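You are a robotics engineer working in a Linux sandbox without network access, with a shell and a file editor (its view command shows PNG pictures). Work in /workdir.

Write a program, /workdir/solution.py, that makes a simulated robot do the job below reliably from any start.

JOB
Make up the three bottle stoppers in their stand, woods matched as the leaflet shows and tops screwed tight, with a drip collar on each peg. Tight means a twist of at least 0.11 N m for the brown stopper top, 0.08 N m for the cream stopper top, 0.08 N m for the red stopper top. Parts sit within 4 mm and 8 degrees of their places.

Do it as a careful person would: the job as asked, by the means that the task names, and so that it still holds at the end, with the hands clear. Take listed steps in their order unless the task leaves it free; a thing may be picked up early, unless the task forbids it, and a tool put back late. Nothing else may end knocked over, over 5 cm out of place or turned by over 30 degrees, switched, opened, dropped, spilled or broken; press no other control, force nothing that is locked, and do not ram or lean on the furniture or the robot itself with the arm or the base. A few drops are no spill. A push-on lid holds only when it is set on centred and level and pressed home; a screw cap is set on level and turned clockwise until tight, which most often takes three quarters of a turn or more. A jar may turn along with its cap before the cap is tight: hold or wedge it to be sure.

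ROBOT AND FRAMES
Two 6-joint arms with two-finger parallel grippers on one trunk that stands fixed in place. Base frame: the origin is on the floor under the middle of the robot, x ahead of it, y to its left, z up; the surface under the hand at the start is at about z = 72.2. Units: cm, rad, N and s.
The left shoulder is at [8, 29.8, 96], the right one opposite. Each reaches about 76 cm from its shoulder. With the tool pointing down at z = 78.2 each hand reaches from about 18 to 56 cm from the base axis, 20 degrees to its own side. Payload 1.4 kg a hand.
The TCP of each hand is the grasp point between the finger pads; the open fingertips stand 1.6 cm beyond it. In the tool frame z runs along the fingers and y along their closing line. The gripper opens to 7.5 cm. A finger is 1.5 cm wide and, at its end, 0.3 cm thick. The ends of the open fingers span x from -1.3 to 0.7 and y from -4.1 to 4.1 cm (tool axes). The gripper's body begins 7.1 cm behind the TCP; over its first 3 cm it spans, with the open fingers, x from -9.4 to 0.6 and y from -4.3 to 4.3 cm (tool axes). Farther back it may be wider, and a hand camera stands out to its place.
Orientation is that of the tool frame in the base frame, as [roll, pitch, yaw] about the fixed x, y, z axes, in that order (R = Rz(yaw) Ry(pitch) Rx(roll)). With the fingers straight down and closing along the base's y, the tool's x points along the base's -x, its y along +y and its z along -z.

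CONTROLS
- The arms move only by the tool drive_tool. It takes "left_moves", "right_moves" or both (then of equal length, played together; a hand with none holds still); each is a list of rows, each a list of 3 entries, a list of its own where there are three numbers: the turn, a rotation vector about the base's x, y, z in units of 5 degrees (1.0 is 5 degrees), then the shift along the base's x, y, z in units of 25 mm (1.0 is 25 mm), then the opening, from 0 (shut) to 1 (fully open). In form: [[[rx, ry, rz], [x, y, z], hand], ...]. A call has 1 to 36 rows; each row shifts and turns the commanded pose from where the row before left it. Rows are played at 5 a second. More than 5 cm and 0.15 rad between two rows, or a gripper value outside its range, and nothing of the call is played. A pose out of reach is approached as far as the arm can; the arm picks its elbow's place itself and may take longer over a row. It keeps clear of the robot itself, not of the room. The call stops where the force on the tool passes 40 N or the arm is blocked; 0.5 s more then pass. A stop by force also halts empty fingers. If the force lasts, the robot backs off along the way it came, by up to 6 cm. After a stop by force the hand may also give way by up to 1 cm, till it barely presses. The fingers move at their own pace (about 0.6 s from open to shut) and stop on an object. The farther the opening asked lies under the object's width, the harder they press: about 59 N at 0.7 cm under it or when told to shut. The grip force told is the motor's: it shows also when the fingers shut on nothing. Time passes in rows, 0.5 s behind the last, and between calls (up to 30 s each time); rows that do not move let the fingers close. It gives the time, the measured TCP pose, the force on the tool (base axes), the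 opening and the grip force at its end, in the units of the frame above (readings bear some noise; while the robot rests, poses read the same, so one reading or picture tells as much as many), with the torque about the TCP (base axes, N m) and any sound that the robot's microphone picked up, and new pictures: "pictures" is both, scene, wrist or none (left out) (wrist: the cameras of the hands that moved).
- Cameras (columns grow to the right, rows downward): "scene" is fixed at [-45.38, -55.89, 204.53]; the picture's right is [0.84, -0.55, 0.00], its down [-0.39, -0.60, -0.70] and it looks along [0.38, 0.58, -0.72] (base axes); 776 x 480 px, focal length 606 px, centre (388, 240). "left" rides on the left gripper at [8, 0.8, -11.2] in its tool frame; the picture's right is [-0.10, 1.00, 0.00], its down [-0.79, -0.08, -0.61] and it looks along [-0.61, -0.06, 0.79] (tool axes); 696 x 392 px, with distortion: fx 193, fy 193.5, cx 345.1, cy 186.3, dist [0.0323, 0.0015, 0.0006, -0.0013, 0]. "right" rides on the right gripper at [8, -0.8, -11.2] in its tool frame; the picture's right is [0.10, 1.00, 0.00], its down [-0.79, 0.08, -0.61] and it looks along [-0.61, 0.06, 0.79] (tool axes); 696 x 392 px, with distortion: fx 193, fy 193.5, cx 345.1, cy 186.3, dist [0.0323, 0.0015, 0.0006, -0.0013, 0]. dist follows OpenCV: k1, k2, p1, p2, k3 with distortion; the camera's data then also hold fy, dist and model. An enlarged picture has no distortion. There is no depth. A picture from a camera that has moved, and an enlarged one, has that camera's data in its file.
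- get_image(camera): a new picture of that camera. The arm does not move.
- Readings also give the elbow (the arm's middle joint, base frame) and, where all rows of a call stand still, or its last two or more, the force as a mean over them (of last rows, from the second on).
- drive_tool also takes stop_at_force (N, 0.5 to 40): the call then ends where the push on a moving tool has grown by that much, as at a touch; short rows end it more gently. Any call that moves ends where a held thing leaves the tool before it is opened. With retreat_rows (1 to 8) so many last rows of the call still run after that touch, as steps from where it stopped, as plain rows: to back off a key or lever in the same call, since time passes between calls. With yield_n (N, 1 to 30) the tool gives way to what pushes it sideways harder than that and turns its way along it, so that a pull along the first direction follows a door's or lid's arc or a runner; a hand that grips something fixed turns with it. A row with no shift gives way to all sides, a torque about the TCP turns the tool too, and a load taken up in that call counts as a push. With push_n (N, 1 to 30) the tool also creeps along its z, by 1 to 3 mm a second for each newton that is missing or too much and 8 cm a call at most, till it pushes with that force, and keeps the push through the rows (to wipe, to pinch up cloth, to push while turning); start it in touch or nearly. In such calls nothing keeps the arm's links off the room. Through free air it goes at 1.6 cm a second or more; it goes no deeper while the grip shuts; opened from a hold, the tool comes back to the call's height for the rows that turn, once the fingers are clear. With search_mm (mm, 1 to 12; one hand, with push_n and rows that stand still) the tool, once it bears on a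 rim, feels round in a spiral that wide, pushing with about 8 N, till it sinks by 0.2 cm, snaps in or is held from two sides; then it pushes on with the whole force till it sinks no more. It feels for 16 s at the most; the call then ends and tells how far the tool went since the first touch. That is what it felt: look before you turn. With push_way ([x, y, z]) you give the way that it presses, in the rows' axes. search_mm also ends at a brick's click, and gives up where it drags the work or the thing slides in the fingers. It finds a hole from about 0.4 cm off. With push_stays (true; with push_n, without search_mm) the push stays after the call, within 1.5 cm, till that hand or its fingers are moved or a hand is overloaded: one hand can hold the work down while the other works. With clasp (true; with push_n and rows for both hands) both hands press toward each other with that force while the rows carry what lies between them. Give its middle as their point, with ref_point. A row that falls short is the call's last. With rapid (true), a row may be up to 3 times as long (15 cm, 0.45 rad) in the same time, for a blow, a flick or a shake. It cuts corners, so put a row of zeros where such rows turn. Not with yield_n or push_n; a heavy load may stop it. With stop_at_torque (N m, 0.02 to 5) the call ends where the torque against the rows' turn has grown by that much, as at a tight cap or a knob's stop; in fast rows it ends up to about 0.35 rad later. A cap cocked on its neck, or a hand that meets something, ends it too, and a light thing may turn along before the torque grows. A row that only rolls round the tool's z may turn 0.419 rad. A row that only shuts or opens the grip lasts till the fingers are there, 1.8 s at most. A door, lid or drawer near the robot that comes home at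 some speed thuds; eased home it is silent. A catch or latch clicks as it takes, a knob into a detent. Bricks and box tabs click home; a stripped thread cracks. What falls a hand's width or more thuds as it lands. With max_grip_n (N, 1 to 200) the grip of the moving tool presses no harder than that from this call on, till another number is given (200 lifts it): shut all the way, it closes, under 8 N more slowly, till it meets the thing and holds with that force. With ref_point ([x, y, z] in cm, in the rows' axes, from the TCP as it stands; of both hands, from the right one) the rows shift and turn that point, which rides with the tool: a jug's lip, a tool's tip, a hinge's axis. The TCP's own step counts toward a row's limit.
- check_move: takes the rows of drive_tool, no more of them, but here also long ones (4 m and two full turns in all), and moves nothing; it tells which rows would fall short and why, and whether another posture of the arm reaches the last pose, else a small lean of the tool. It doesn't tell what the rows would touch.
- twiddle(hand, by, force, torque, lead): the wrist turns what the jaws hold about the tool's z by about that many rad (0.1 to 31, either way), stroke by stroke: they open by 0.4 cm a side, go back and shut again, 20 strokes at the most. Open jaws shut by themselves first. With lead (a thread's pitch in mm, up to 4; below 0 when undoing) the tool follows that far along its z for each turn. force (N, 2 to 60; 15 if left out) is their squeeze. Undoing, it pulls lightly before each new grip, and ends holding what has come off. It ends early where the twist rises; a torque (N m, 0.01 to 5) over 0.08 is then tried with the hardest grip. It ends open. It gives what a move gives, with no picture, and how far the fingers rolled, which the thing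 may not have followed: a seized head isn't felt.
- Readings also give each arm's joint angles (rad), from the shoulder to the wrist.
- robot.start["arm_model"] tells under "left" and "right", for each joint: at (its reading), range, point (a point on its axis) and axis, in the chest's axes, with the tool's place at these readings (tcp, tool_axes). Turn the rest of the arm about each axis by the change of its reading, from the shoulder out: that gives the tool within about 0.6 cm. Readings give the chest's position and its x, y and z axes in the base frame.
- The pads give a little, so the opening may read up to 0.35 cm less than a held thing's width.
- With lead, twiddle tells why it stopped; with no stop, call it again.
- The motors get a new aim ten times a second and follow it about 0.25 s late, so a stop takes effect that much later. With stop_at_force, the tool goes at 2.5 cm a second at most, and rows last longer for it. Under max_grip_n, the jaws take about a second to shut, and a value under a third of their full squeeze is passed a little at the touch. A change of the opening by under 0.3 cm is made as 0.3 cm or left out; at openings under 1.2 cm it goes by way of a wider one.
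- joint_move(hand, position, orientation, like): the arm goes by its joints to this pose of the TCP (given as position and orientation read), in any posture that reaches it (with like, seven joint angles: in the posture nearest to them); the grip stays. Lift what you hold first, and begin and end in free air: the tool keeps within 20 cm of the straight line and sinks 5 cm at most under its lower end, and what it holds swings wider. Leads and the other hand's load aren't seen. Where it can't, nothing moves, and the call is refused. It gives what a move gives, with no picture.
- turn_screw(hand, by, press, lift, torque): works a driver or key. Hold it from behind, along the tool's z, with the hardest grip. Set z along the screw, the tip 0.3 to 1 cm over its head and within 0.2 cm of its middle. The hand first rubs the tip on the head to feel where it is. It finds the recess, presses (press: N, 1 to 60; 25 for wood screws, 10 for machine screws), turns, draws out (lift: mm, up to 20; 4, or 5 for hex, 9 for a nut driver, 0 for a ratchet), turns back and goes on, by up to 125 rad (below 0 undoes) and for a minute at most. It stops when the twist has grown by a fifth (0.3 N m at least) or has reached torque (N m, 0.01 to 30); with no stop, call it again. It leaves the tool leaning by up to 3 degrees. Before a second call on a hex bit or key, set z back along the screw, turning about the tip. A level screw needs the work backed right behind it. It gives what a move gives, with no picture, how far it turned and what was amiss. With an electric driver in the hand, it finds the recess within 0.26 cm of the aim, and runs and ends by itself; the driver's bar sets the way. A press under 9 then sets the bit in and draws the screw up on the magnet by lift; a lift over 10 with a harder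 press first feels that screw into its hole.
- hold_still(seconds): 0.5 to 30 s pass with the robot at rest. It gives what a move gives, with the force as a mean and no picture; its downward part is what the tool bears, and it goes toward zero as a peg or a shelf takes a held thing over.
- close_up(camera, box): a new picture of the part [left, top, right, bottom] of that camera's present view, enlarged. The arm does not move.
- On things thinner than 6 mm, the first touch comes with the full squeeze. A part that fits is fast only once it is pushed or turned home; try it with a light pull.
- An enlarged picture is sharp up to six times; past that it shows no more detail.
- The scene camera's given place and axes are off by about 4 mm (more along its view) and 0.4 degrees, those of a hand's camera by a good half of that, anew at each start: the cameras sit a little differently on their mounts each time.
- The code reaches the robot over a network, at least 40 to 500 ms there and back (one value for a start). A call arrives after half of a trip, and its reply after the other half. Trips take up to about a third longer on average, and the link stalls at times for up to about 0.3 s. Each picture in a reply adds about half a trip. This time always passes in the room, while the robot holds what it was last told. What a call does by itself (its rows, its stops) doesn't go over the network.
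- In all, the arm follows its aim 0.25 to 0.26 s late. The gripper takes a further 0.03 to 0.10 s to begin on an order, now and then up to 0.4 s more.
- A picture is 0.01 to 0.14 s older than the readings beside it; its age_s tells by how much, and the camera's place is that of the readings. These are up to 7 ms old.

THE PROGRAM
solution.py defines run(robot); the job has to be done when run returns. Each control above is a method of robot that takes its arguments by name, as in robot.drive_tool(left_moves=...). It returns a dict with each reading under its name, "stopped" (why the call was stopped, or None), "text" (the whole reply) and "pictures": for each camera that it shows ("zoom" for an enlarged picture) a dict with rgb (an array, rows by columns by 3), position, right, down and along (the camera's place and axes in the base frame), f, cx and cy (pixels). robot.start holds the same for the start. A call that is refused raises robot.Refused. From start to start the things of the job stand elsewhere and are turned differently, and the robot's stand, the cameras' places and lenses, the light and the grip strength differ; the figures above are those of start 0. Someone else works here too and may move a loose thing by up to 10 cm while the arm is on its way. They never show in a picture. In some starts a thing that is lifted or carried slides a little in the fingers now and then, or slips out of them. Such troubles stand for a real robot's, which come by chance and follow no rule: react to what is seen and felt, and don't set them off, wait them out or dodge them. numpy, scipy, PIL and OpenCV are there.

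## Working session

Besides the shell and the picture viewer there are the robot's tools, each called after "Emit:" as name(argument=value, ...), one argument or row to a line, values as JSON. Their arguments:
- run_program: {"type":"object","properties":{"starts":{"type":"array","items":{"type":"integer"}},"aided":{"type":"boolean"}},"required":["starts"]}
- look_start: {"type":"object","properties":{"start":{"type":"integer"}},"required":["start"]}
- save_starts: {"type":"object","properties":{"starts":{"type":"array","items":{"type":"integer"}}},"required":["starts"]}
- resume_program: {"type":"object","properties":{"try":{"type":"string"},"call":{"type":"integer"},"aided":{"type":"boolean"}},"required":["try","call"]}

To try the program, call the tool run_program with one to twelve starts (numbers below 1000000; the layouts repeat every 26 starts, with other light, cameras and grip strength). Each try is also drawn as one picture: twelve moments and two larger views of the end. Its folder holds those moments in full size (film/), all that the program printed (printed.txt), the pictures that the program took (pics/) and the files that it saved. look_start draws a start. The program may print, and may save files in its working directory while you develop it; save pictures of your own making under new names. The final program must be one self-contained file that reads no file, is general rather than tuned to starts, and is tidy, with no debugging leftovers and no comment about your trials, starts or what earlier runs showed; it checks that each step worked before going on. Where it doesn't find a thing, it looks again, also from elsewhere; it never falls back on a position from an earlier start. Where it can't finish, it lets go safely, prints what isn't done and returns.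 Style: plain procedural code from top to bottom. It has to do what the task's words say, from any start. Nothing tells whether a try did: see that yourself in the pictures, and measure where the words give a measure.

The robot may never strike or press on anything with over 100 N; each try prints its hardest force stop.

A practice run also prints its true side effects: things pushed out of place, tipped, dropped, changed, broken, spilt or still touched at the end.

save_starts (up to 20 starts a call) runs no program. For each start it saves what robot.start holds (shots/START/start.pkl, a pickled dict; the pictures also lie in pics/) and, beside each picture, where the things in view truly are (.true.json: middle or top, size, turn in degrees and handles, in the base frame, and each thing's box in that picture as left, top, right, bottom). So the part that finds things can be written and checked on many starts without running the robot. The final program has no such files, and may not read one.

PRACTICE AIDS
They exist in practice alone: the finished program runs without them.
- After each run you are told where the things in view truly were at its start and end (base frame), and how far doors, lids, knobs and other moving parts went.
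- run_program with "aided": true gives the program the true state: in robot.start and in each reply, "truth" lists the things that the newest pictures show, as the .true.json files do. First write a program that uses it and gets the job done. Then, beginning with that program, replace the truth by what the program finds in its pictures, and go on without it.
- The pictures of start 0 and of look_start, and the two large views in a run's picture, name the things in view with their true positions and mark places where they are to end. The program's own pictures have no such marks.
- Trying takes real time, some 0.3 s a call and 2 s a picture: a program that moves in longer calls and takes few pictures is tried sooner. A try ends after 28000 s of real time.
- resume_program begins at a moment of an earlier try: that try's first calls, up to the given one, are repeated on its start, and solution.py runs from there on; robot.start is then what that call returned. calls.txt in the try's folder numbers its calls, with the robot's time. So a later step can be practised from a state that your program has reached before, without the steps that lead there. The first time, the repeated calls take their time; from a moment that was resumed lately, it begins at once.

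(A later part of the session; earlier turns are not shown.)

Emit:
run_program(
  starts=[124,96,93,97,118,126,99,101,87,89,82,78],
)

```text
start 124: the program ran to its end; ended at 1020 s after 812 calls; force stops 0; side effects: none; picture: runs/046_start124/film.png
truly, at the start (base frame, cm): steel stopper cone middle [32.7, 46.1, 77.3], turned 58.0 degrees; cream spacer ring middle [43.1, 37.3, 74.2], turned -35.0 degrees; steel stopper cone middle [28.0, 38.8, 77.3], turned -166.0 degrees; red spacer ring middle [49.3, 36.6, 74.2], turned 146.0 degrees; steel stopper cone middle [43.5, 47.9, 77.3], turned -147.0 degrees; brown spacer ring middle [57.8, 35.5, 74.2], turned -111.0 degrees; wide drip collar middle [49.3, -21.0, 74.4], turned -97.0 degrees; wide drip collar middle [37.3, -14.5, 74.4], turned 28.0 degrees; brown stopper top middle [53.3, -11.9, 75.1], turned 25.0 degrees; cream stopper top middle [63.6, 2.3, 73.8], turned 157.0 degrees; red stopper top middle [57.8, -4.6, 75.2], turned 16.0 degrees; stopper parts board middle [42.5, 9.0, 74.8], turned -90.0 degrees; walnut stopper stand middle [48.5, 9.0, 76.7], turned -90.0 degrees
truly, at the end (base frame, cm): steel stopper cone middle [48.5, 3.2, 77.7], turned -167.0 degrees; cream spacer ring middle [48.6, 14.8, 79.8], turned -89.0 degrees; steel stopper cone middle [48.5, 8.9, 77.7], turned -57.0 degrees; red spacer ring middle [48.6, 8.9, 79.8], turned -40.0 degrees; steel stopper cone middle [48.5, 14.7, 77.7], turned -62.0 degrees; brown spacer ring middle [48.6, 3.2, 79.8], turned 43.0 degrees; wide drip collar middle [48.5, 19.9, 78.6], turned -146.0 degrees; wide drip collar middle [48.6, -1.9, 78.6], turned 88.0 degrees; brown stopper top middle [48.5, 14.7, 82.8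], turned -42.0 degrees; cream stopper top middle [48.5, 8.9, 83.0], turned 78.0 degrees; red stopper top middle [48.5, 3.2, 82.4], turned 6.0 degrees
All three stoppers are made up and tight, and both collars are on their pegs.

start 96: the program ran to its end; ended at 1113 s after 839 calls; force stops 0; side effects: none; picture: runs/046_start96/film.png
truly, at the start (base frame, cm): steel stopper cone middle [58.0, 30.3, 77.3], turned 140.0 degrees; cream spacer ring middle [29.6, 38.7, 74.2], turned 16.0 degrees; steel stopper cone middle [49.7, 21.0, 75.5], turned -129.0 degrees; red spacer ring middle [47.2, 38.1, 74.2], turned -166.0 degrees; steel stopper cone middle [57.6, 38.7, 74.6], turned 27.0 degrees; brown spacer ring middle [49.4, 32.6, 74.2], turned -9.0 degrees; wide drip collar middle [56.8, -4.5, 74.4], turned -5.0 degrees; wide drip collar middle [37.5, -32.8, 74.4], turned 21.0 degrees; brown stopper top middle [53.1, -16.6, 75.1], turned -117.0 degrees; cream stopper top middle [30.0, 4.1, 75.1], turned -119.0 degrees; red stopper top middle [36.3, -0.5, 75.2], turned -30.0 degrees; stopper parts board middle [42.5, 4.0, 74.8], turned -90.0 degrees; walnut stopper stand middle [48.5, 3.9, 76.7], turned -90.0 degrees
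truly, at the end (base frame, cm): steel stopper cone middle [48.4, -2.0, 77.7], turned -180.0 degrees; cream spacer ring middle [48.6, 9.7, 79.8], turned 47.0 degrees; steel stopper cone middle [48.5, 9.7, 77.7], turned -11.0 degrees; red spacer ring middle [48.6, 3.9, 79.8], turned -135.0 degrees; steel stopper cone middle [48.5, 3.9, 77.7], turned 167.0 degrees; brown spacer ring middle [48.4, -2.0, 79.8], turned 99.0 degrees; wide drip collar middle [48.4, -7.2, 78.6], turned 66.0 degrees; wide drip collar middle [48.5, 14.8, 78.6], turned 108.0 degrees; brown stopper top middle [48.5, 9.7, 82.8], turned -145.0 degrees; cream stopper top middle [48.5, 3.9, 83.0], turned -146.0 degrees; red stopper top middle [48.4, -2.0, 82.4], turned -33.0 degrees
Trying again: the brown ring is not where it was.
All three stoppers are made up and tight, and both collars are on their pegs.

start 93: the program ran to its end; ended at 1623 s after 1048 calls; force stops 0; side effects: none; picture: runs/046_start93/film.png
truly, at the start (base frame, cm): steel stopper cone middle [34.0, 34.5, 77.3], turned 107.0 degrees; cream spacer ring middle [42.5, 32.9, 74.2], turned -116.0 degrees; steel stopper cone middle [64.1, 33.7, 76.1], turned 15.0 degrees; red spacer ring middle [35.7, 29.6, 74.2], turned -2.0 degrees; steel stopper cone middle [60.8, 24.0, 77.3], turned 34.0 degrees; brown spacer ring middle [38.8, 42.2, 74.2], turned -170.0 degrees; wide drip collar middle [31.6, -19.3, 74.4], turned -70.0 degrees; wide drip collar middle [60.9, -28.3, 74.4], turned -173.0 degrees; brown stopper top middle [37.6, -7.9, 75.1], turned 173.0 degrees; cream stopper top middle [55.3, -21.9, 75.1], turned 173.0 degrees; red stopper top middle [44.7, 10.8, 75.2], turned -109.0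 degrees; stopper parts board middle [47.5, 4.0, 74.8], turned -90.0 degrees; walnut stopper stand middle [53.5, 4.0, 76.7], turned -90.0 degrees
truly, at the end (base frame, cm): steel stopper cone middle [53.4, -1.9, 77.7], turned 79.0 degrees; cream spacer ring middle [53.4, 9.5, 79.8], turned -64.0 degrees; steel stopper cone middle [53.4, 9.6, 77.7], turned 124.0 degrees; red spacer ring middle [53.3, 3.9, 79.8], turned 94.0 degrees; steel stopper cone middle [53.4, 3.8, 77.7], turned 79.0 degrees; brown spacer ring middle [53.5, -1.8, 79.8], turned -138.0 degrees; wide drip collar middle [53.4, -7.0, 78.6], turned -58.0 degrees; wide drip collar middle [53.4, 14.8, 78.6], turned 149.0 degrees; brown stopper top middle [53.4, 9.6, 82.8], turned 142.0 degrees; cream stopper top middle [53.4, 3.8, 83.0], turned 133.0 degrees; red stopper top middle [53.4, -1.9, 82.4], turned -108.0 degrees
Trying again: the brown top does not go on.
Taking hold of the cone again: the right arm was stopped: stopped in row 5 (right hand): the held thing left the tool; the commanded pose is now the measured one.
All three stoppers are made up and tight, and both collars are on their pegs.

start 97: the program ran to its end; ended at 1515 s after 863 calls; force stops 0; side effects: none; picture: runs/046_start97/film.png
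truly, at the start (base frame, cm): steel stopper cone middle [34.0, 37.0, 77.3], turned 159.0 degrees; cream spacer ring middle [47.4, 35.8, 74.2], turned 1.0 degrees; steel stopper cone middle [35.9, 21.6, 77.3], turned 59.0 degrees; red spacer ring middle [54.7, 36.2, 74.2], turned 89.0 degrees; steel stopper cone middle [56.7, 25.6, 77.3], turned -59.0 degrees; brown spacer ring middle [65.3, 22.9, 73.7], turned -81.0 degrees; wide drip collar middle [40.3, -40.2, 74.4], turned -46.0 degrees; wide drip collar middle [64.4, -23.2, 74.1], turned 155.0 degrees; brown stopper top middle [53.2, -26.5, 75.1], turned 99.0 degrees; cream stopper top middle [60.9, -16.4, 75.1], turned 100.0 degrees; red stopper top middle [44.2, -29.3, 75.2], turned -57.0 degrees
truly, at the end (base frame, cm): steel stopper cone middle [53.4, -6.8, 77.7], turned 7.0 degrees; cream spacer ring middle [53.6, 4.7, 79.8], turned -85.0 degrees; steel stopper cone middle [53.4, -1.1, 77.7], turned 37.0 degrees; red spacer ring middle [53.5, -1.1, 79.8], turned 126.0 degrees; steel stopper cone middle [53.5, 4.7, 77.7], turned -80.0 degrees; brown spacer ring middle [53.5, -6.8, 79.8], turned -2.0 degrees; wide drip collar middle [53.4, 9.9, 78.6], turned -62.0 degrees; wide drip collar middle [53.5, -11.9, 78.6], turned -129.0 degrees; brown stopper top middle [53.5, 4.7, 82.8], turned 172.0 degrees; cream stopper top middle [53.4, -1.1, 83.0], turned -167.0 degrees; red stopper top middle [53.4, -6.8, 82.4], turned 37.0 degrees
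Trying again: the fingers did not close on the red collar.
All three stoppers are made up and tight, and both collars are on their pegs.

start 118: the program ran to its end; ended at 1159 s after 837 calls; force stops 0; side effects: none; picture: runs/046_start118/film.png
truly, at the start (base frame, cm): steel stopper cone middle [49.0, 28.0, 77.3], turned 70.0 degrees; cream spacer ring middle [49.1, 22.6, 74.2], turned -108.0 degrees; steel stopper cone middle [36.6, 30.8, 77.3], turned -114.0 degrees; red spacer ring middle [58.1, 23.5, 74.2], turned -80.0 degrees; steel stopper cone middle [40.8, 20.5, 77.3], turned 32.0 degrees; brown spacer ring middle [34.8, 18.8, 74.2], turned 121.0 degrees; wide drip collar middle [36.1, -28.9, 74.4], turned 27.0 degrees; wide drip collar middle [32.0, -18.0, 74.4], turned -91.0 degrees; brown stopper top middle [66.5, -1.5, 73.9], turned -8.0 degrees; cream stopper top middle [51.0, -31.0, 75.1], turned -132.0 degrees; red stopper top middle [52.6, -39.0, 75.2], turned 66.0 degrees; stopper parts board middle [47.5, -6.0, 74.8], turned -90.0 degrees; walnut stopper stand middle [53.5, -6.0, 76.7], turned -90.0 degrees
truly, at the end (base frame, cm): steel stopper cone middle [53.5, -6.0, 77.7], turned 56.0 degrees; cream spacer ring middle [53.5, -0.2, 79.8], turned -60.0 degrees; steel stopper cone middle [53.5, -11.8, 77.7], turned -169.0 degrees; red spacer ring middle [53.5, -6.0, 79.8], turned -84.0 degrees; steel stopper cone middle [53.5, -0.1, 77.7], turned 101.0 degrees; brown spacer ring middle [53.6, -11.8, 79.8], turned 18.0 degrees; wide drip collar middle [53.5, 5.0, 78.6], turned -3.0 degrees; wide drip collar middle [53.5, -16.8, 78.6], turned 48.0 degrees; brown stopper top middle [53.5, -0.1,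 82.8], turned -53.0 degrees; cream stopper top middle [53.5, -6.0, 83.0], turned 137.0 degrees; red stopper top middle [53.5, -11.8, 82.4], turned 141.0 degrees; plywood offcut middle [-14.8, 60.0, 74.9], turned 3.0 degrees
All three stoppers are made up and tight, and both collars are on their pegs.

start 126: the program ran to its end; ended at 1522 s after 886 calls; force stops 0; side effects: none; picture: runs/046_start126/film.png
truly, at the start (base frame, cm): steel stopper cone middle [32.3, 28.9, 77.3], turned 25.0 degrees; cream spacer ring middle [47.3, 39.0, 74.2], turned 23.0 degrees; steel stopper cone middle [48.1, 29.9, 77.3], turned -177.0 degrees; red spacer ring middle [36.2, 38.3, 74.2], turned -90.0 degrees; steel stopper cone middle [48.1, 23.1, 77.3], turned -95.0 degrees; brown spacer ring middle [39.5, 31.8, 74.2], turned -123.0 degrees; wide drip collar middle [38.7, -32.9, 74.4], turned -148.0 degrees; wide drip collar middle [41.9, 3.3, 74.4], turned -125.0 degrees; brown stopper top middle [45.6, -19.2, 75.1], turned 54.0 degrees; cream stopper top middle [34.1, -2.8, 75.1], turned -38.0 degrees; red stopper top middle [72.3, -20.8, 73.9], turned -96.0 degrees; stopper parts board middle [47.5, 4.0, 74.8], turned -90.0 degrees; walnut stopper stand middle [53.5, 4.0, 76.7], turned -90.0 degrees
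truly, at the end (base frame, cm): steel stopper cone middle [53.4, -1.8, 77.7], turned 23.0 degrees; cream spacer ring middle [53.5, 9.8, 79.8], turned -115.0 degrees; steel stopper cone middle [53.4, 9.8, 77.7], turned -113.0 degrees; red spacer ring middle [53.5, 4.0, 79.8], turned -13.0 degrees; steel stopper cone middle [53.5, 4.0, 77.7], turned -20.0 degrees; brown spacer ring middle [53.4, -1.8, 79.8], turned 64.0 degrees; wide drip collar middle [53.5, 14.9, 78.6], turned 143.0 degrees; wide drip collar middle [53.4, -6.8, 78.6], turned -17.0 degrees; brown stopper top middle [53.4, 9.8, 82.8], turned -62.0 degrees; cream stopper top middle [53.5, 4.0, 83.0], turned -131.0 degrees; red stopper top middle [53.4, -1.8, 82.4], turned 165.0 degrees
All three stoppers are made up and tight, and both collars are on their pegs.

start 99: the program ran to its end; ended at 1052 s after 795 calls; force stops 0; side effects: none; picture: runs/046_start99/film.png
truly, at the start (base frame, cm): steel stopper cone middle [36.2, 21.6, 77.3], turned -142.0 degrees; cream spacer ring middle [29.4, 8.8, 74.2], turned 53.0 degrees; steel stopper cone middle [30.2, 18.8, 77.3], turned -169.0 degrees; red spacer ring middle [57.7, 19.2, 74.2], turned -107.0 degrees; steel stopper cone middle [49.0, 15.0, 77.3], turned 57.0 degrees; brown spacer ring middle [45.9, 22.7, 74.2], turned -102.0 degrees; wide drip collar middle [32.5, -50.5, 74.4], turned -145.0 degrees; wide drip collar middle [27.1, -34.5, 74.4], turned -86.0 degrees; brown stopper top middle [32.1, -19.5, 75.1], turned -11.0 degrees; cream stopper top middle [33.8, -37.7, 75.1], turned -151.0 degrees; red stopper top middle [55.9, -37.3, 75.2], turned 43.0 degrees; walnut stopper stand middle [48.5, -11.0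, 76.7], turned -90.0 degrees; stopper parts board middle [42.5, -11.0, 74.8], turned -90.0 degrees; stopper set leaflet middle [74.1, -11.9, 85.5], turned -91.0 degrees
truly, at the end (base frame, cm): steel stopper cone middle [48.6, -11.0, 77.7], turned 53.0 degrees; cream spacer ring middle [48.5, -5.2, 79.8], turned 45.0 degrees; steel stopper cone middle [48.5, -5.2, 77.7], turned -100.0 degrees; red spacer ring middle [48.6, -11.0, 79.8], turned 30.0 degrees; steel stopper cone middle [48.5, -16.8, 77.7], turned 135.0 degrees; brown spacer ring middle [48.6, -16.8, 79.8], turned 143.0 degrees; wide drip collar middle [48.5, -0.2, 78.6], turned -173.0 degrees; wide drip collar middle [48.5, -21.9, 78.6], turned -84.0 degrees; brown stopper top middle [48.5, -5.2, 82.8], turned -169.0 degrees; cream stopper top middle [48.6, -11.0, 83.0], turned 147.0 degrees; red stopper top middle [48.5, -16.8, 82.4], turned 45.0 degrees
All three stoppers are made up and tight, and both collars are on their pegs.

start 101: the program ran to its end; ended at 1309 s after 879 calls; force stops 0; side effects: none; picture: runs/046_start101/film.png
truly, at the start (base frame, cm): steel stopper cone middle [62.6, 27.8, 77.3], turned 176.0 degrees; cream spacer ring middle [42.7, 42.6, 74.2], turned -67.0 degrees; steel stopper cone middle [32.7, 31.6, 77.3], turned 102.0 degrees; red spacer ring middle [47.6, 32.5, 74.2], turned 75.0 degrees; steel stopper cone middle [55.1, 32.0, 77.3], turned 26.0 degrees; brown spacer ring middle [39.2, 31.7, 74.2], turned -45.0 degrees; wide drip collar middle [32.0, 5.3, 74.4], turned 90.0 degrees; wide drip collar middle [63.2, -25.2, 74.4], turned -160.0 degrees; brown stopper top middle [41.6, 4.8, 75.1], turned 118.0 degrees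; cream stopper top middle [51.6, -35.0, 75.1], turned -133.0 degrees; red stopper top middle [43.1, -37.9, 74.2], turned -178.0 degrees; stopper parts board middle [47.5, 4.0, 74.8], turned -90.0 degrees; walnut stopper stand middle [53.5, 4.0, 76.7], turned -90.0 degrees
truly, at the end (base frame, cm): steel stopper cone middle [53.5, 9.8, 77.7], turned -165.0 degrees; cream spacer ring middle [53.5, 9.8, 79.8], turned 27.0 degrees; steel stopper cone middle [53.4, -1.8, 77.7], turned 33.0 degrees; red spacer ring middle [53.4, 4.0, 79.8], turned -30.0 degrees; steel stopper cone middle [53.4, 4.0, 77.7], turned 79.0 degrees; brown spacer ring middle [53.5, -1.9, 79.8], turned -43.0 degrees; wide drip collar middle [53.4, -6.9, 78.6], turned 39.0 degrees; wide drip collar middle [53.4, 14.9, 78.6], turned 100.0 degrees; brown stopper top middle [53.5, 9.8, 82.8], turned -168.0 degrees; cream stopper top middle [53.4, 4.0, 83.0], turned 9.0 degrees; red stopper top middle [53.4, -1.8, 82.4], turned -108.0 degrees
Trying again: the cream top is not where it was.
All three stoppers are made up and tight, and both collars are on their pegs.

start 87: the program ran to its end; ended at 1059 s after 807 calls; force stops 0; side effects: none; picture: runs/046_start87/film.png
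truly, at the start (base frame, cm): steel stopper cone middle [35.6, 19.0, 77.3], turned -140.0 degrees; cream spacer ring middle [60.6, 30.0, 74.2], turned 152.0 degrees; steel stopper cone middle [60.4, 21.7, 77.3], turned 42.0 degrees; red spacer ring middle [51.4, 37.7, 74.2], turned 116.0 degrees; steel stopper cone middle [39.7, 35.9, 77.3], turned -35.0 degrees; brown spacer ring middle [45.9, 33.0, 74.2], turned 35.0 degrees; wide drip collar middle [39.6, -4.5, 74.4], turned -111.0 degrees; wide drip collar middle [33.4, -32.6, 74.4], turned -46.0 degrees; brown stopper top middle [58.4, -19.7, 75.1], turned 90.0 degrees; cream stopper top middle [43.7, -14.1, 75.1], turned 23.0 degrees; red stopper top middle [34.8, -12.4, 75.2], turned -11.0 degrees; stopper parts board middle [47.5, -1.0, 74.8], turned -90.0 degrees; walnut stopper stand middle [53.5, -1.0, 76.7], turned -90.0 degrees
truly, at the end (base frame, cm): steel stopper cone middle [53.5, -1.1, 77.7], turned 170.0 degrees; cream spacer ring middle [53.4, 4.7, 79.8], turned 34.0 degrees; steel stopper cone middle [53.4, 4.7, 77.7], turned 71.0 degrees; red spacer ring middle [53.5, -1.1, 79.8], turned -119.0 degrees; steel stopper cone middle [53.4, -6.8, 77.7], turned 34.0 degrees; brown spacer ring middle [53.5, -6.8, 79.8], turned -161.0 degrees; wide drip collar middle [53.4, 9.8, 78.6], turned 170.0 degrees; wide drip collar middle [53.4, -12.0, 78.6], turned 115.0 degrees; brown stopper top middle [53.4, 4.7, 82.8], turned -157.0 degrees; cream stopper top middle [53.5, -1.1, 83.0], turned 145.0 degrees; red stopper top middle [53.4, -6.8, 82.4], turned 29.0 degrees
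All three stoppers are made up and tight, and both collars are on their pegs.

start 89: the program ran to its end; ended at 1083 s after 813 calls; force stops 0; side effects: none; picture: runs/046_start89/film.png
truly, at the start (base frame, cm): steel stopper cone middle [33.2, 37.7, 77.3], turned 63.0 degrees; cream spacer ring middle [47.4, 42.0, 74.2], turned -144.0 degrees; steel stopper cone middle [61.1, 32.5, 77.3], turned 172.0 degrees; red spacer ring middle [59.4, 39.5, 74.2], turned -176.0 degrees; steel stopper cone middle [39.6, 41.0, 77.3], turned -41.0 degrees; brown spacer ring middle [48.9, 34.5, 74.2], turned 48.0 degrees; wide drip collar middle [37.0, -28.2, 74.4], turned 165.0 degrees; wide drip collar middle [35.6, -20.8, 74.4], turned 12.0 degrees; brown stopper top middle [58.8, -14.6, 75.1], turned 103.0 degrees; cream stopper top middle [40.8, -1.8, 75.1], turned 108.0 degrees; red stopper top middle [33.5, 7.0, 75.2], turned 146.0 degrees; stopper parts board middle [47.5, 4.0, 74.8], turned -90.0 degrees; walnut stopper stand middle [53.5, 4.0, 76.7], turned -90.0 degrees
truly, at the end (base frame, cm): steel stopper cone middle [53.6, 9.8, 77.7], turned 27.0 degrees; cream spacer ring middle [53.6, 9.8, 79.8], turned -48.0 degrees; steel stopper cone middle [53.5, -1.8, 77.7], turned -128.0 degrees; red spacer ring middle [53.6, 4.0, 79.8], turned -22.0 degrees; steel stopper cone middle [53.6, 4.0, 77.7], turned -119.0 degrees; brown spacer ring middle [53.6, -1.7, 79.8], turned -84.0 degrees; wide drip collar middle [53.5, -6.9, 78.6], turned -86.0 degrees; wide drip collar middle [53.5, 14.9, 78.6], turned 13.0 degrees; brown stopper top middle [53.6, 9.8, 82.8], turned 64.0 degrees; cream stopper top middle [53.6, 4.0, 83.0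], turned 166.0 degrees; red stopper top middle [53.5, -1.8, 82.4], turned 42.0 degrees
All three stoppers are made up and tight, and both collars are on their pegs.

start 82: the program ran to its end; ended at 1259 s after 875 calls; force stops 0; side effects: none; picture: runs/046_start82/film.png
truly, at the start (base frame, cm): steel stopper cone middle [40.9, 37.9, 77.3], turned -173.0 degrees; cream spacer ring middle [51.9, 32.9, 74.2], turned -179.0 degrees; steel stopper cone middle [29.2, 29.8, 77.3], turned 137.0 degrees; red spacer ring middle [31.0, 20.5, 74.2], turned -167.0 degrees; steel stopper cone middle [36.9, 27.8, 77.3], turned 86.0 degrees; brown spacer ring middle [58.0, 23.6, 74.2], turned -59.0 degrees; wide drip collar middle [27.6, -20.5, 74.4], turned -160.0 degrees; wide drip collar middle [44.8, -40.2, 74.4], turned -47.0 degrees; brown stopper top middle [46.7, -19.7, 75.1], turned -94.0 degrees; cream stopper top middle [30.7, -38.6, 75.1], turned 155.0 degrees; red stopper top middle [54.9, -25.9, 75.2], turned 100.0 degrees; stopper parts board middle [42.5, -1.0, 74.8], turned -90.0 degrees; walnut stopper stand middle [48.5, -1.0, 76.7], turned -90.0 degrees
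truly, at the end (base frame, cm): steel stopper cone middle [48.5, -6.8, 77.7], turned 53.0 degrees; cream spacer ring middle [48.6, 4.7, 79.8], turned -75.0 degrees; steel stopper cone middle [48.5, -1.1, 77.7], turned -167.0 degrees; red spacer ring middle [48.6, -1.0, 79.8], turned -167.0 degrees; steel stopper cone middle [48.5, 4.7, 77.7], turned 122.0 degrees; brown spacer ring middle [48.5, -6.8, 79.8], turned 42.0 degrees; wide drip collar middle [48.5, -11.9, 78.6], turned 170.0 degrees; wide drip collar middle [48.5, 9.9, 78.6], turned 53.0 degrees; brown stopper top middle [48.5, 4.7, 82.8], turned -164.0 degrees; cream stopper top middle [48.5, -1.1, 83.0], turned -138.0 degrees; red stopper top middle [48.5, -6.8, 82.4], turned 31.0 degrees
Trying again: the cream top is not where it was.
Trying again: the red top is not where it was.
All three stoppers are made up and tight, and both collars are on their pegs.

start 78: the program ran to its end; ended at 1413 s after 889 calls; force stops 0; side effects: none; picture: runs/046_start78/film.png
truly, at the start (base frame, cm): steel stopper cone middle [54.1, 33.6, 77.3], turned -18.0 degrees; cream spacer ring middle [44.3, 46.9, 74.2], turned -46.0 degrees; steel stopper cone middle [40.3, 36.2, 77.3], turned -43.0 degrees; red spacer ring middle [29.1, 31.7, 74.2], turned 33.0 degrees; steel stopper cone middle [35.2, 28.2, 77.3], turned 175.0 degrees; brown spacer ring middle [46.9, 40.3, 74.2], turned -141.0 degrees; wide drip collar middle [32.8, -7.1, 74.4], turned 80.0 degrees; wide drip collar middle [45.7, -27.2, 74.4], turned -5.0 degrees; brown stopper top middle [61.3, 18.2, 73.9], turned 68.0 degrees; cream stopper top middle [56.6, -8.5, 75.1], turned 32.0 degrees; red stopper top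 middle [31.0, 4.0, 75.2], turned 62.0 degrees; stopper parts board middle [42.5, 9.0, 74.8], turned -90.0 degrees; walnut stopper stand middle [48.5, 9.0, 76.7], turned -90.0 degrees
truly, at the end (base frame, cm): steel stopper cone middle [48.5, 9.0, 77.7], turned -61.0 degrees; cream spacer ring middle [48.4, 14.8, 79.8], turned -84.0 degrees; steel stopper cone middle [48.5, 3.2, 77.7], turned -55.0 degrees; red spacer ring middle [48.5, 9.0, 79.8], turned 51.0 degrees; steel stopper cone middle [48.4, 14.8, 77.7], turned 70.0 degrees; brown spacer ring middle [48.6, 3.2, 79.8], turned -30.0 degrees; wide drip collar middle [48.5, 19.9, 78.6], turned -133.0 degrees; wide drip collar middle [48.6, -1.8, 78.6], turned 158.0 degrees; brown stopper top middle [48.4, 14.8, 82.8], turned -75.0 degrees; cream stopper top middle [48.5, 9.0, 83.0], turned -101.0 degrees; red stopper top middle [48.5, 3.2, 82.4], turned 67.0 degrees
Trying again: the cream top is not where it was.
Trying again: the brown top is not where it was.
All three stoppers are made up and tight, and both collars are on their pegs.
```

```bash
cd /workdir && ls && wc -l src/*.py solution.py && python brief.py 046 | sed 's/ L p1//g; s/ R p1//g' | head -150
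```

```text
ba.py
brief.py
build.py
cands.pkl
core.py
core_old.py
dev.py
e1.py
e2.py
ed.py
errm.py
errm2.py
errm3.py
exp1.py
exp10.py
exp11.py
exp12.py
exp13.py
exp14.py
exp15.py
exp16.py
exp17.py
exp18.py
exp19.py
exp2.py
exp20.py
exp3.py
exp4.py
exp5.py
exp6.py
exp7.py
exp8.py
exp9.py
holds.pkl
ident.py
kin0.py
last.sh
lay.py
lays
lib0.py
mont.py
pics
pn.py
probeXY.pkl
runs
seg.sh
shots
solution.py
src
src_bak39
src_bak43
start0
t1.py
t10.py
t11.py
t12.py
t13.py
t14.py
t15.py
t16.py
t17.py
t18.py
t19.py
t2.py
t20.py
t21.py
t22.py
t23.py
t24.py
t25.py
t26.py
t27.py
t28.py
t29.py
t3.py
t30.py
t31.py
t32.py
t33.py
t34.py
t4.py
t5.py
t6.py
t7.py
t8.py
t9.py
track.pkl
track0.py
track2.pkl
truth0.py
v
vis0.py
   400 src/a_base.py
   303 src/b_vision.py
   148 src/c_parts.py
   254 src/c_search.py
   166 src/d_motion.py
   218 src/e_looking.py
   187 src/f_planning.py
   270 src/g_handling.py
   228 src/h_screwing.py
   192 src/i_job.py
  2520 solution.py
  4886 total
== runs/046_start101 878 1303s | 119:r.stecon | 151:m.stecon | 182:l.stecon | 213:r.brorin | 244:m.redrin | 275:l.crerin | 306:m.cretop R(3.64) [!!311 cream top is not where it was] | 342:l.brotop p1 | 460:r.redtop R(3.54) put p1 | 605:m.cretop R(4.62) put p1 | 749:l.redcol R(3.12) put L p2 | 813:r.redcol
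== runs/046_start118 836 1150s | 131:r.stecon | 163:m.stecon | 195:l.stecon | 226:m.redrin | 257:l.crerin | 290:r.brorin | 322:m.cretop R(3.64) put p1 | 466:r.redtop p1 | 587:l.brotop R(12.73) <587 route 0.73> put <599 route 0.69> p1 | 736:r.redcol | 767:l.redcol
== runs/046_start124 811 1014s | 118:r.stecon | 149:m.stecon | 180:l.stecon | 212:r.brorin | 243:m.redrin | 276:l.crerin | 308:l.brotop R(3.02) put p1 | 453:r.redtop p1 | 575:m.cretop R(13.57) put p1 | 718:r.redcol | 749:l.redcol
== runs/046_start126 885 1514s | 116:r.stecon | 147:m.stecon | 179:l.stecon | 211:r.brorin | 243:m.redrin | 274:l.crerin | 305:l.brotop R(3.2) put p1 | 452:m.cretop L(2.98) p5 p1 | 621:r.redtop R(8.96) put p1 | 766:l.redcol R(3.24) put | 821:r.redcol
== runs/046_start78 888 1406s | 110:r.stecon | 141:m.stecon | 172:l.stecon | 204:r.brorin L p2 | 244:m.redrin | 275:l.crerin | 306:r.redtop p1 | 427:m.cretop R(3.73) [!!432 cream top is not where it was] | 445:l.brotop L(3.01) put [!!469 brown top is not where it was] | 482:l.brotop L(3.27) put p1 | 627:m.cretop R(6.4) put R put p1 | 794:l.redcol | 826:r.redcol
== runs/046_start82 874 1251s | 106:r.stecon | 137:m.stecon | 169:l.stecon | 201:r.brorin | 233:m.redrin L(2.85) p1 | 264:l.crerin | 295:l.brotop R(3.35) put p1 | 442:m.cretop R(3.64) [!!446 cream top is not where it was] | 459:r.redtop R [!!463 red top is not where it was] | 494:r.redtop p1 | 611:m.cretop R(6.09) put p1 | 755:l.redcol R(3.01) put | 810:r.redcol
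== runs/046_start87 806 1051s | 107:r.stecon | 139:m.stecon | 170:l.stecon | 202:r.brorin | 234:m.redrin | 265:l.crerin | 297:l.brotop R(3.27) put p1 | 445:m.cretop R p3 p1 | 588:r.redtop p1 | 709:l.redcol | 742:r.redcol
== runs/046_start89 812 1077s | 102:r.stecon | 136:m.stecon | 169:l.stecon | 200:r.brorin | 231:m.redrin | 262:l.crerin | 293:l.brotop R(3.15) put L p2 p1 | 442:m.cretop L(3.64) put p1 | 588:r.redtop R p2 p1 | 717:r.redcol | 748:l.redcol
== runs/046_start93 1047 1615s | 106:r.stecon | 137:m.stecon | 170:l.stecon | 201:r.brorin | 232:m.redrin L p3 | 285:l.crerin L p2 | 324:l.brotop0 [!!448 brown top does not go on] put | 464:m.cretop R(3.64) R(3.64) put R p2 p1 | 624:r.redtop p1 | 745:l.brotop [!!857 MEET right arm in row 5 (right hand): held thing left tool; commanded pose ] p2 | 922:l.redcol R(3.11) put | 978:r.redcol
== runs/046_start96 838 1107s | 113:r.stecon | 144:m.stecon L(3.1) p1 | 175:l.stecon L(3.6) p1 | 207:r.brorin L [!!211 brown ring is not where it was] | 240:m.redrin | 271:l.crerin | 302:r.brorin | 337:l.brotop R(3.42) put p1 | 484:m.cretop R(3.62) p1 p1 | 605:r.redtop p1 | 721:l.redcol R(3.02) put | 776:r.redcol R(3.03) p1
== runs/046_start97 862 1505s | 100:r.stecon | 132:m.stecon | 165:l.stecon | 197:m.redrin | 229:l.crerin | 260:r.brorin L(6.97) put | 315:l.brotop p1 | 436:m.cretop R(3.8) put p1 | 580:r.redtop p1 | 696:l.redcol R(3.24) put | 753:r.redcol R R(4.29) R(4.26) [!!770 fingers did not close on red collar] | 799:r.redcol R(2.73) p1
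== runs/046_start99 794 1043s | 99:l.stecon | 132:r.stecon | 165:m.stecon | 197:l.crerin R p2 | 238:r.brorin | 270:m.redrin | 302:l.brotop R(3.27) put p1 | 448:m.cretop R(3.64) R(3.64) put p1 | 595:r.redtop p1 | 715:l.redcol | 747:r.redcol
```

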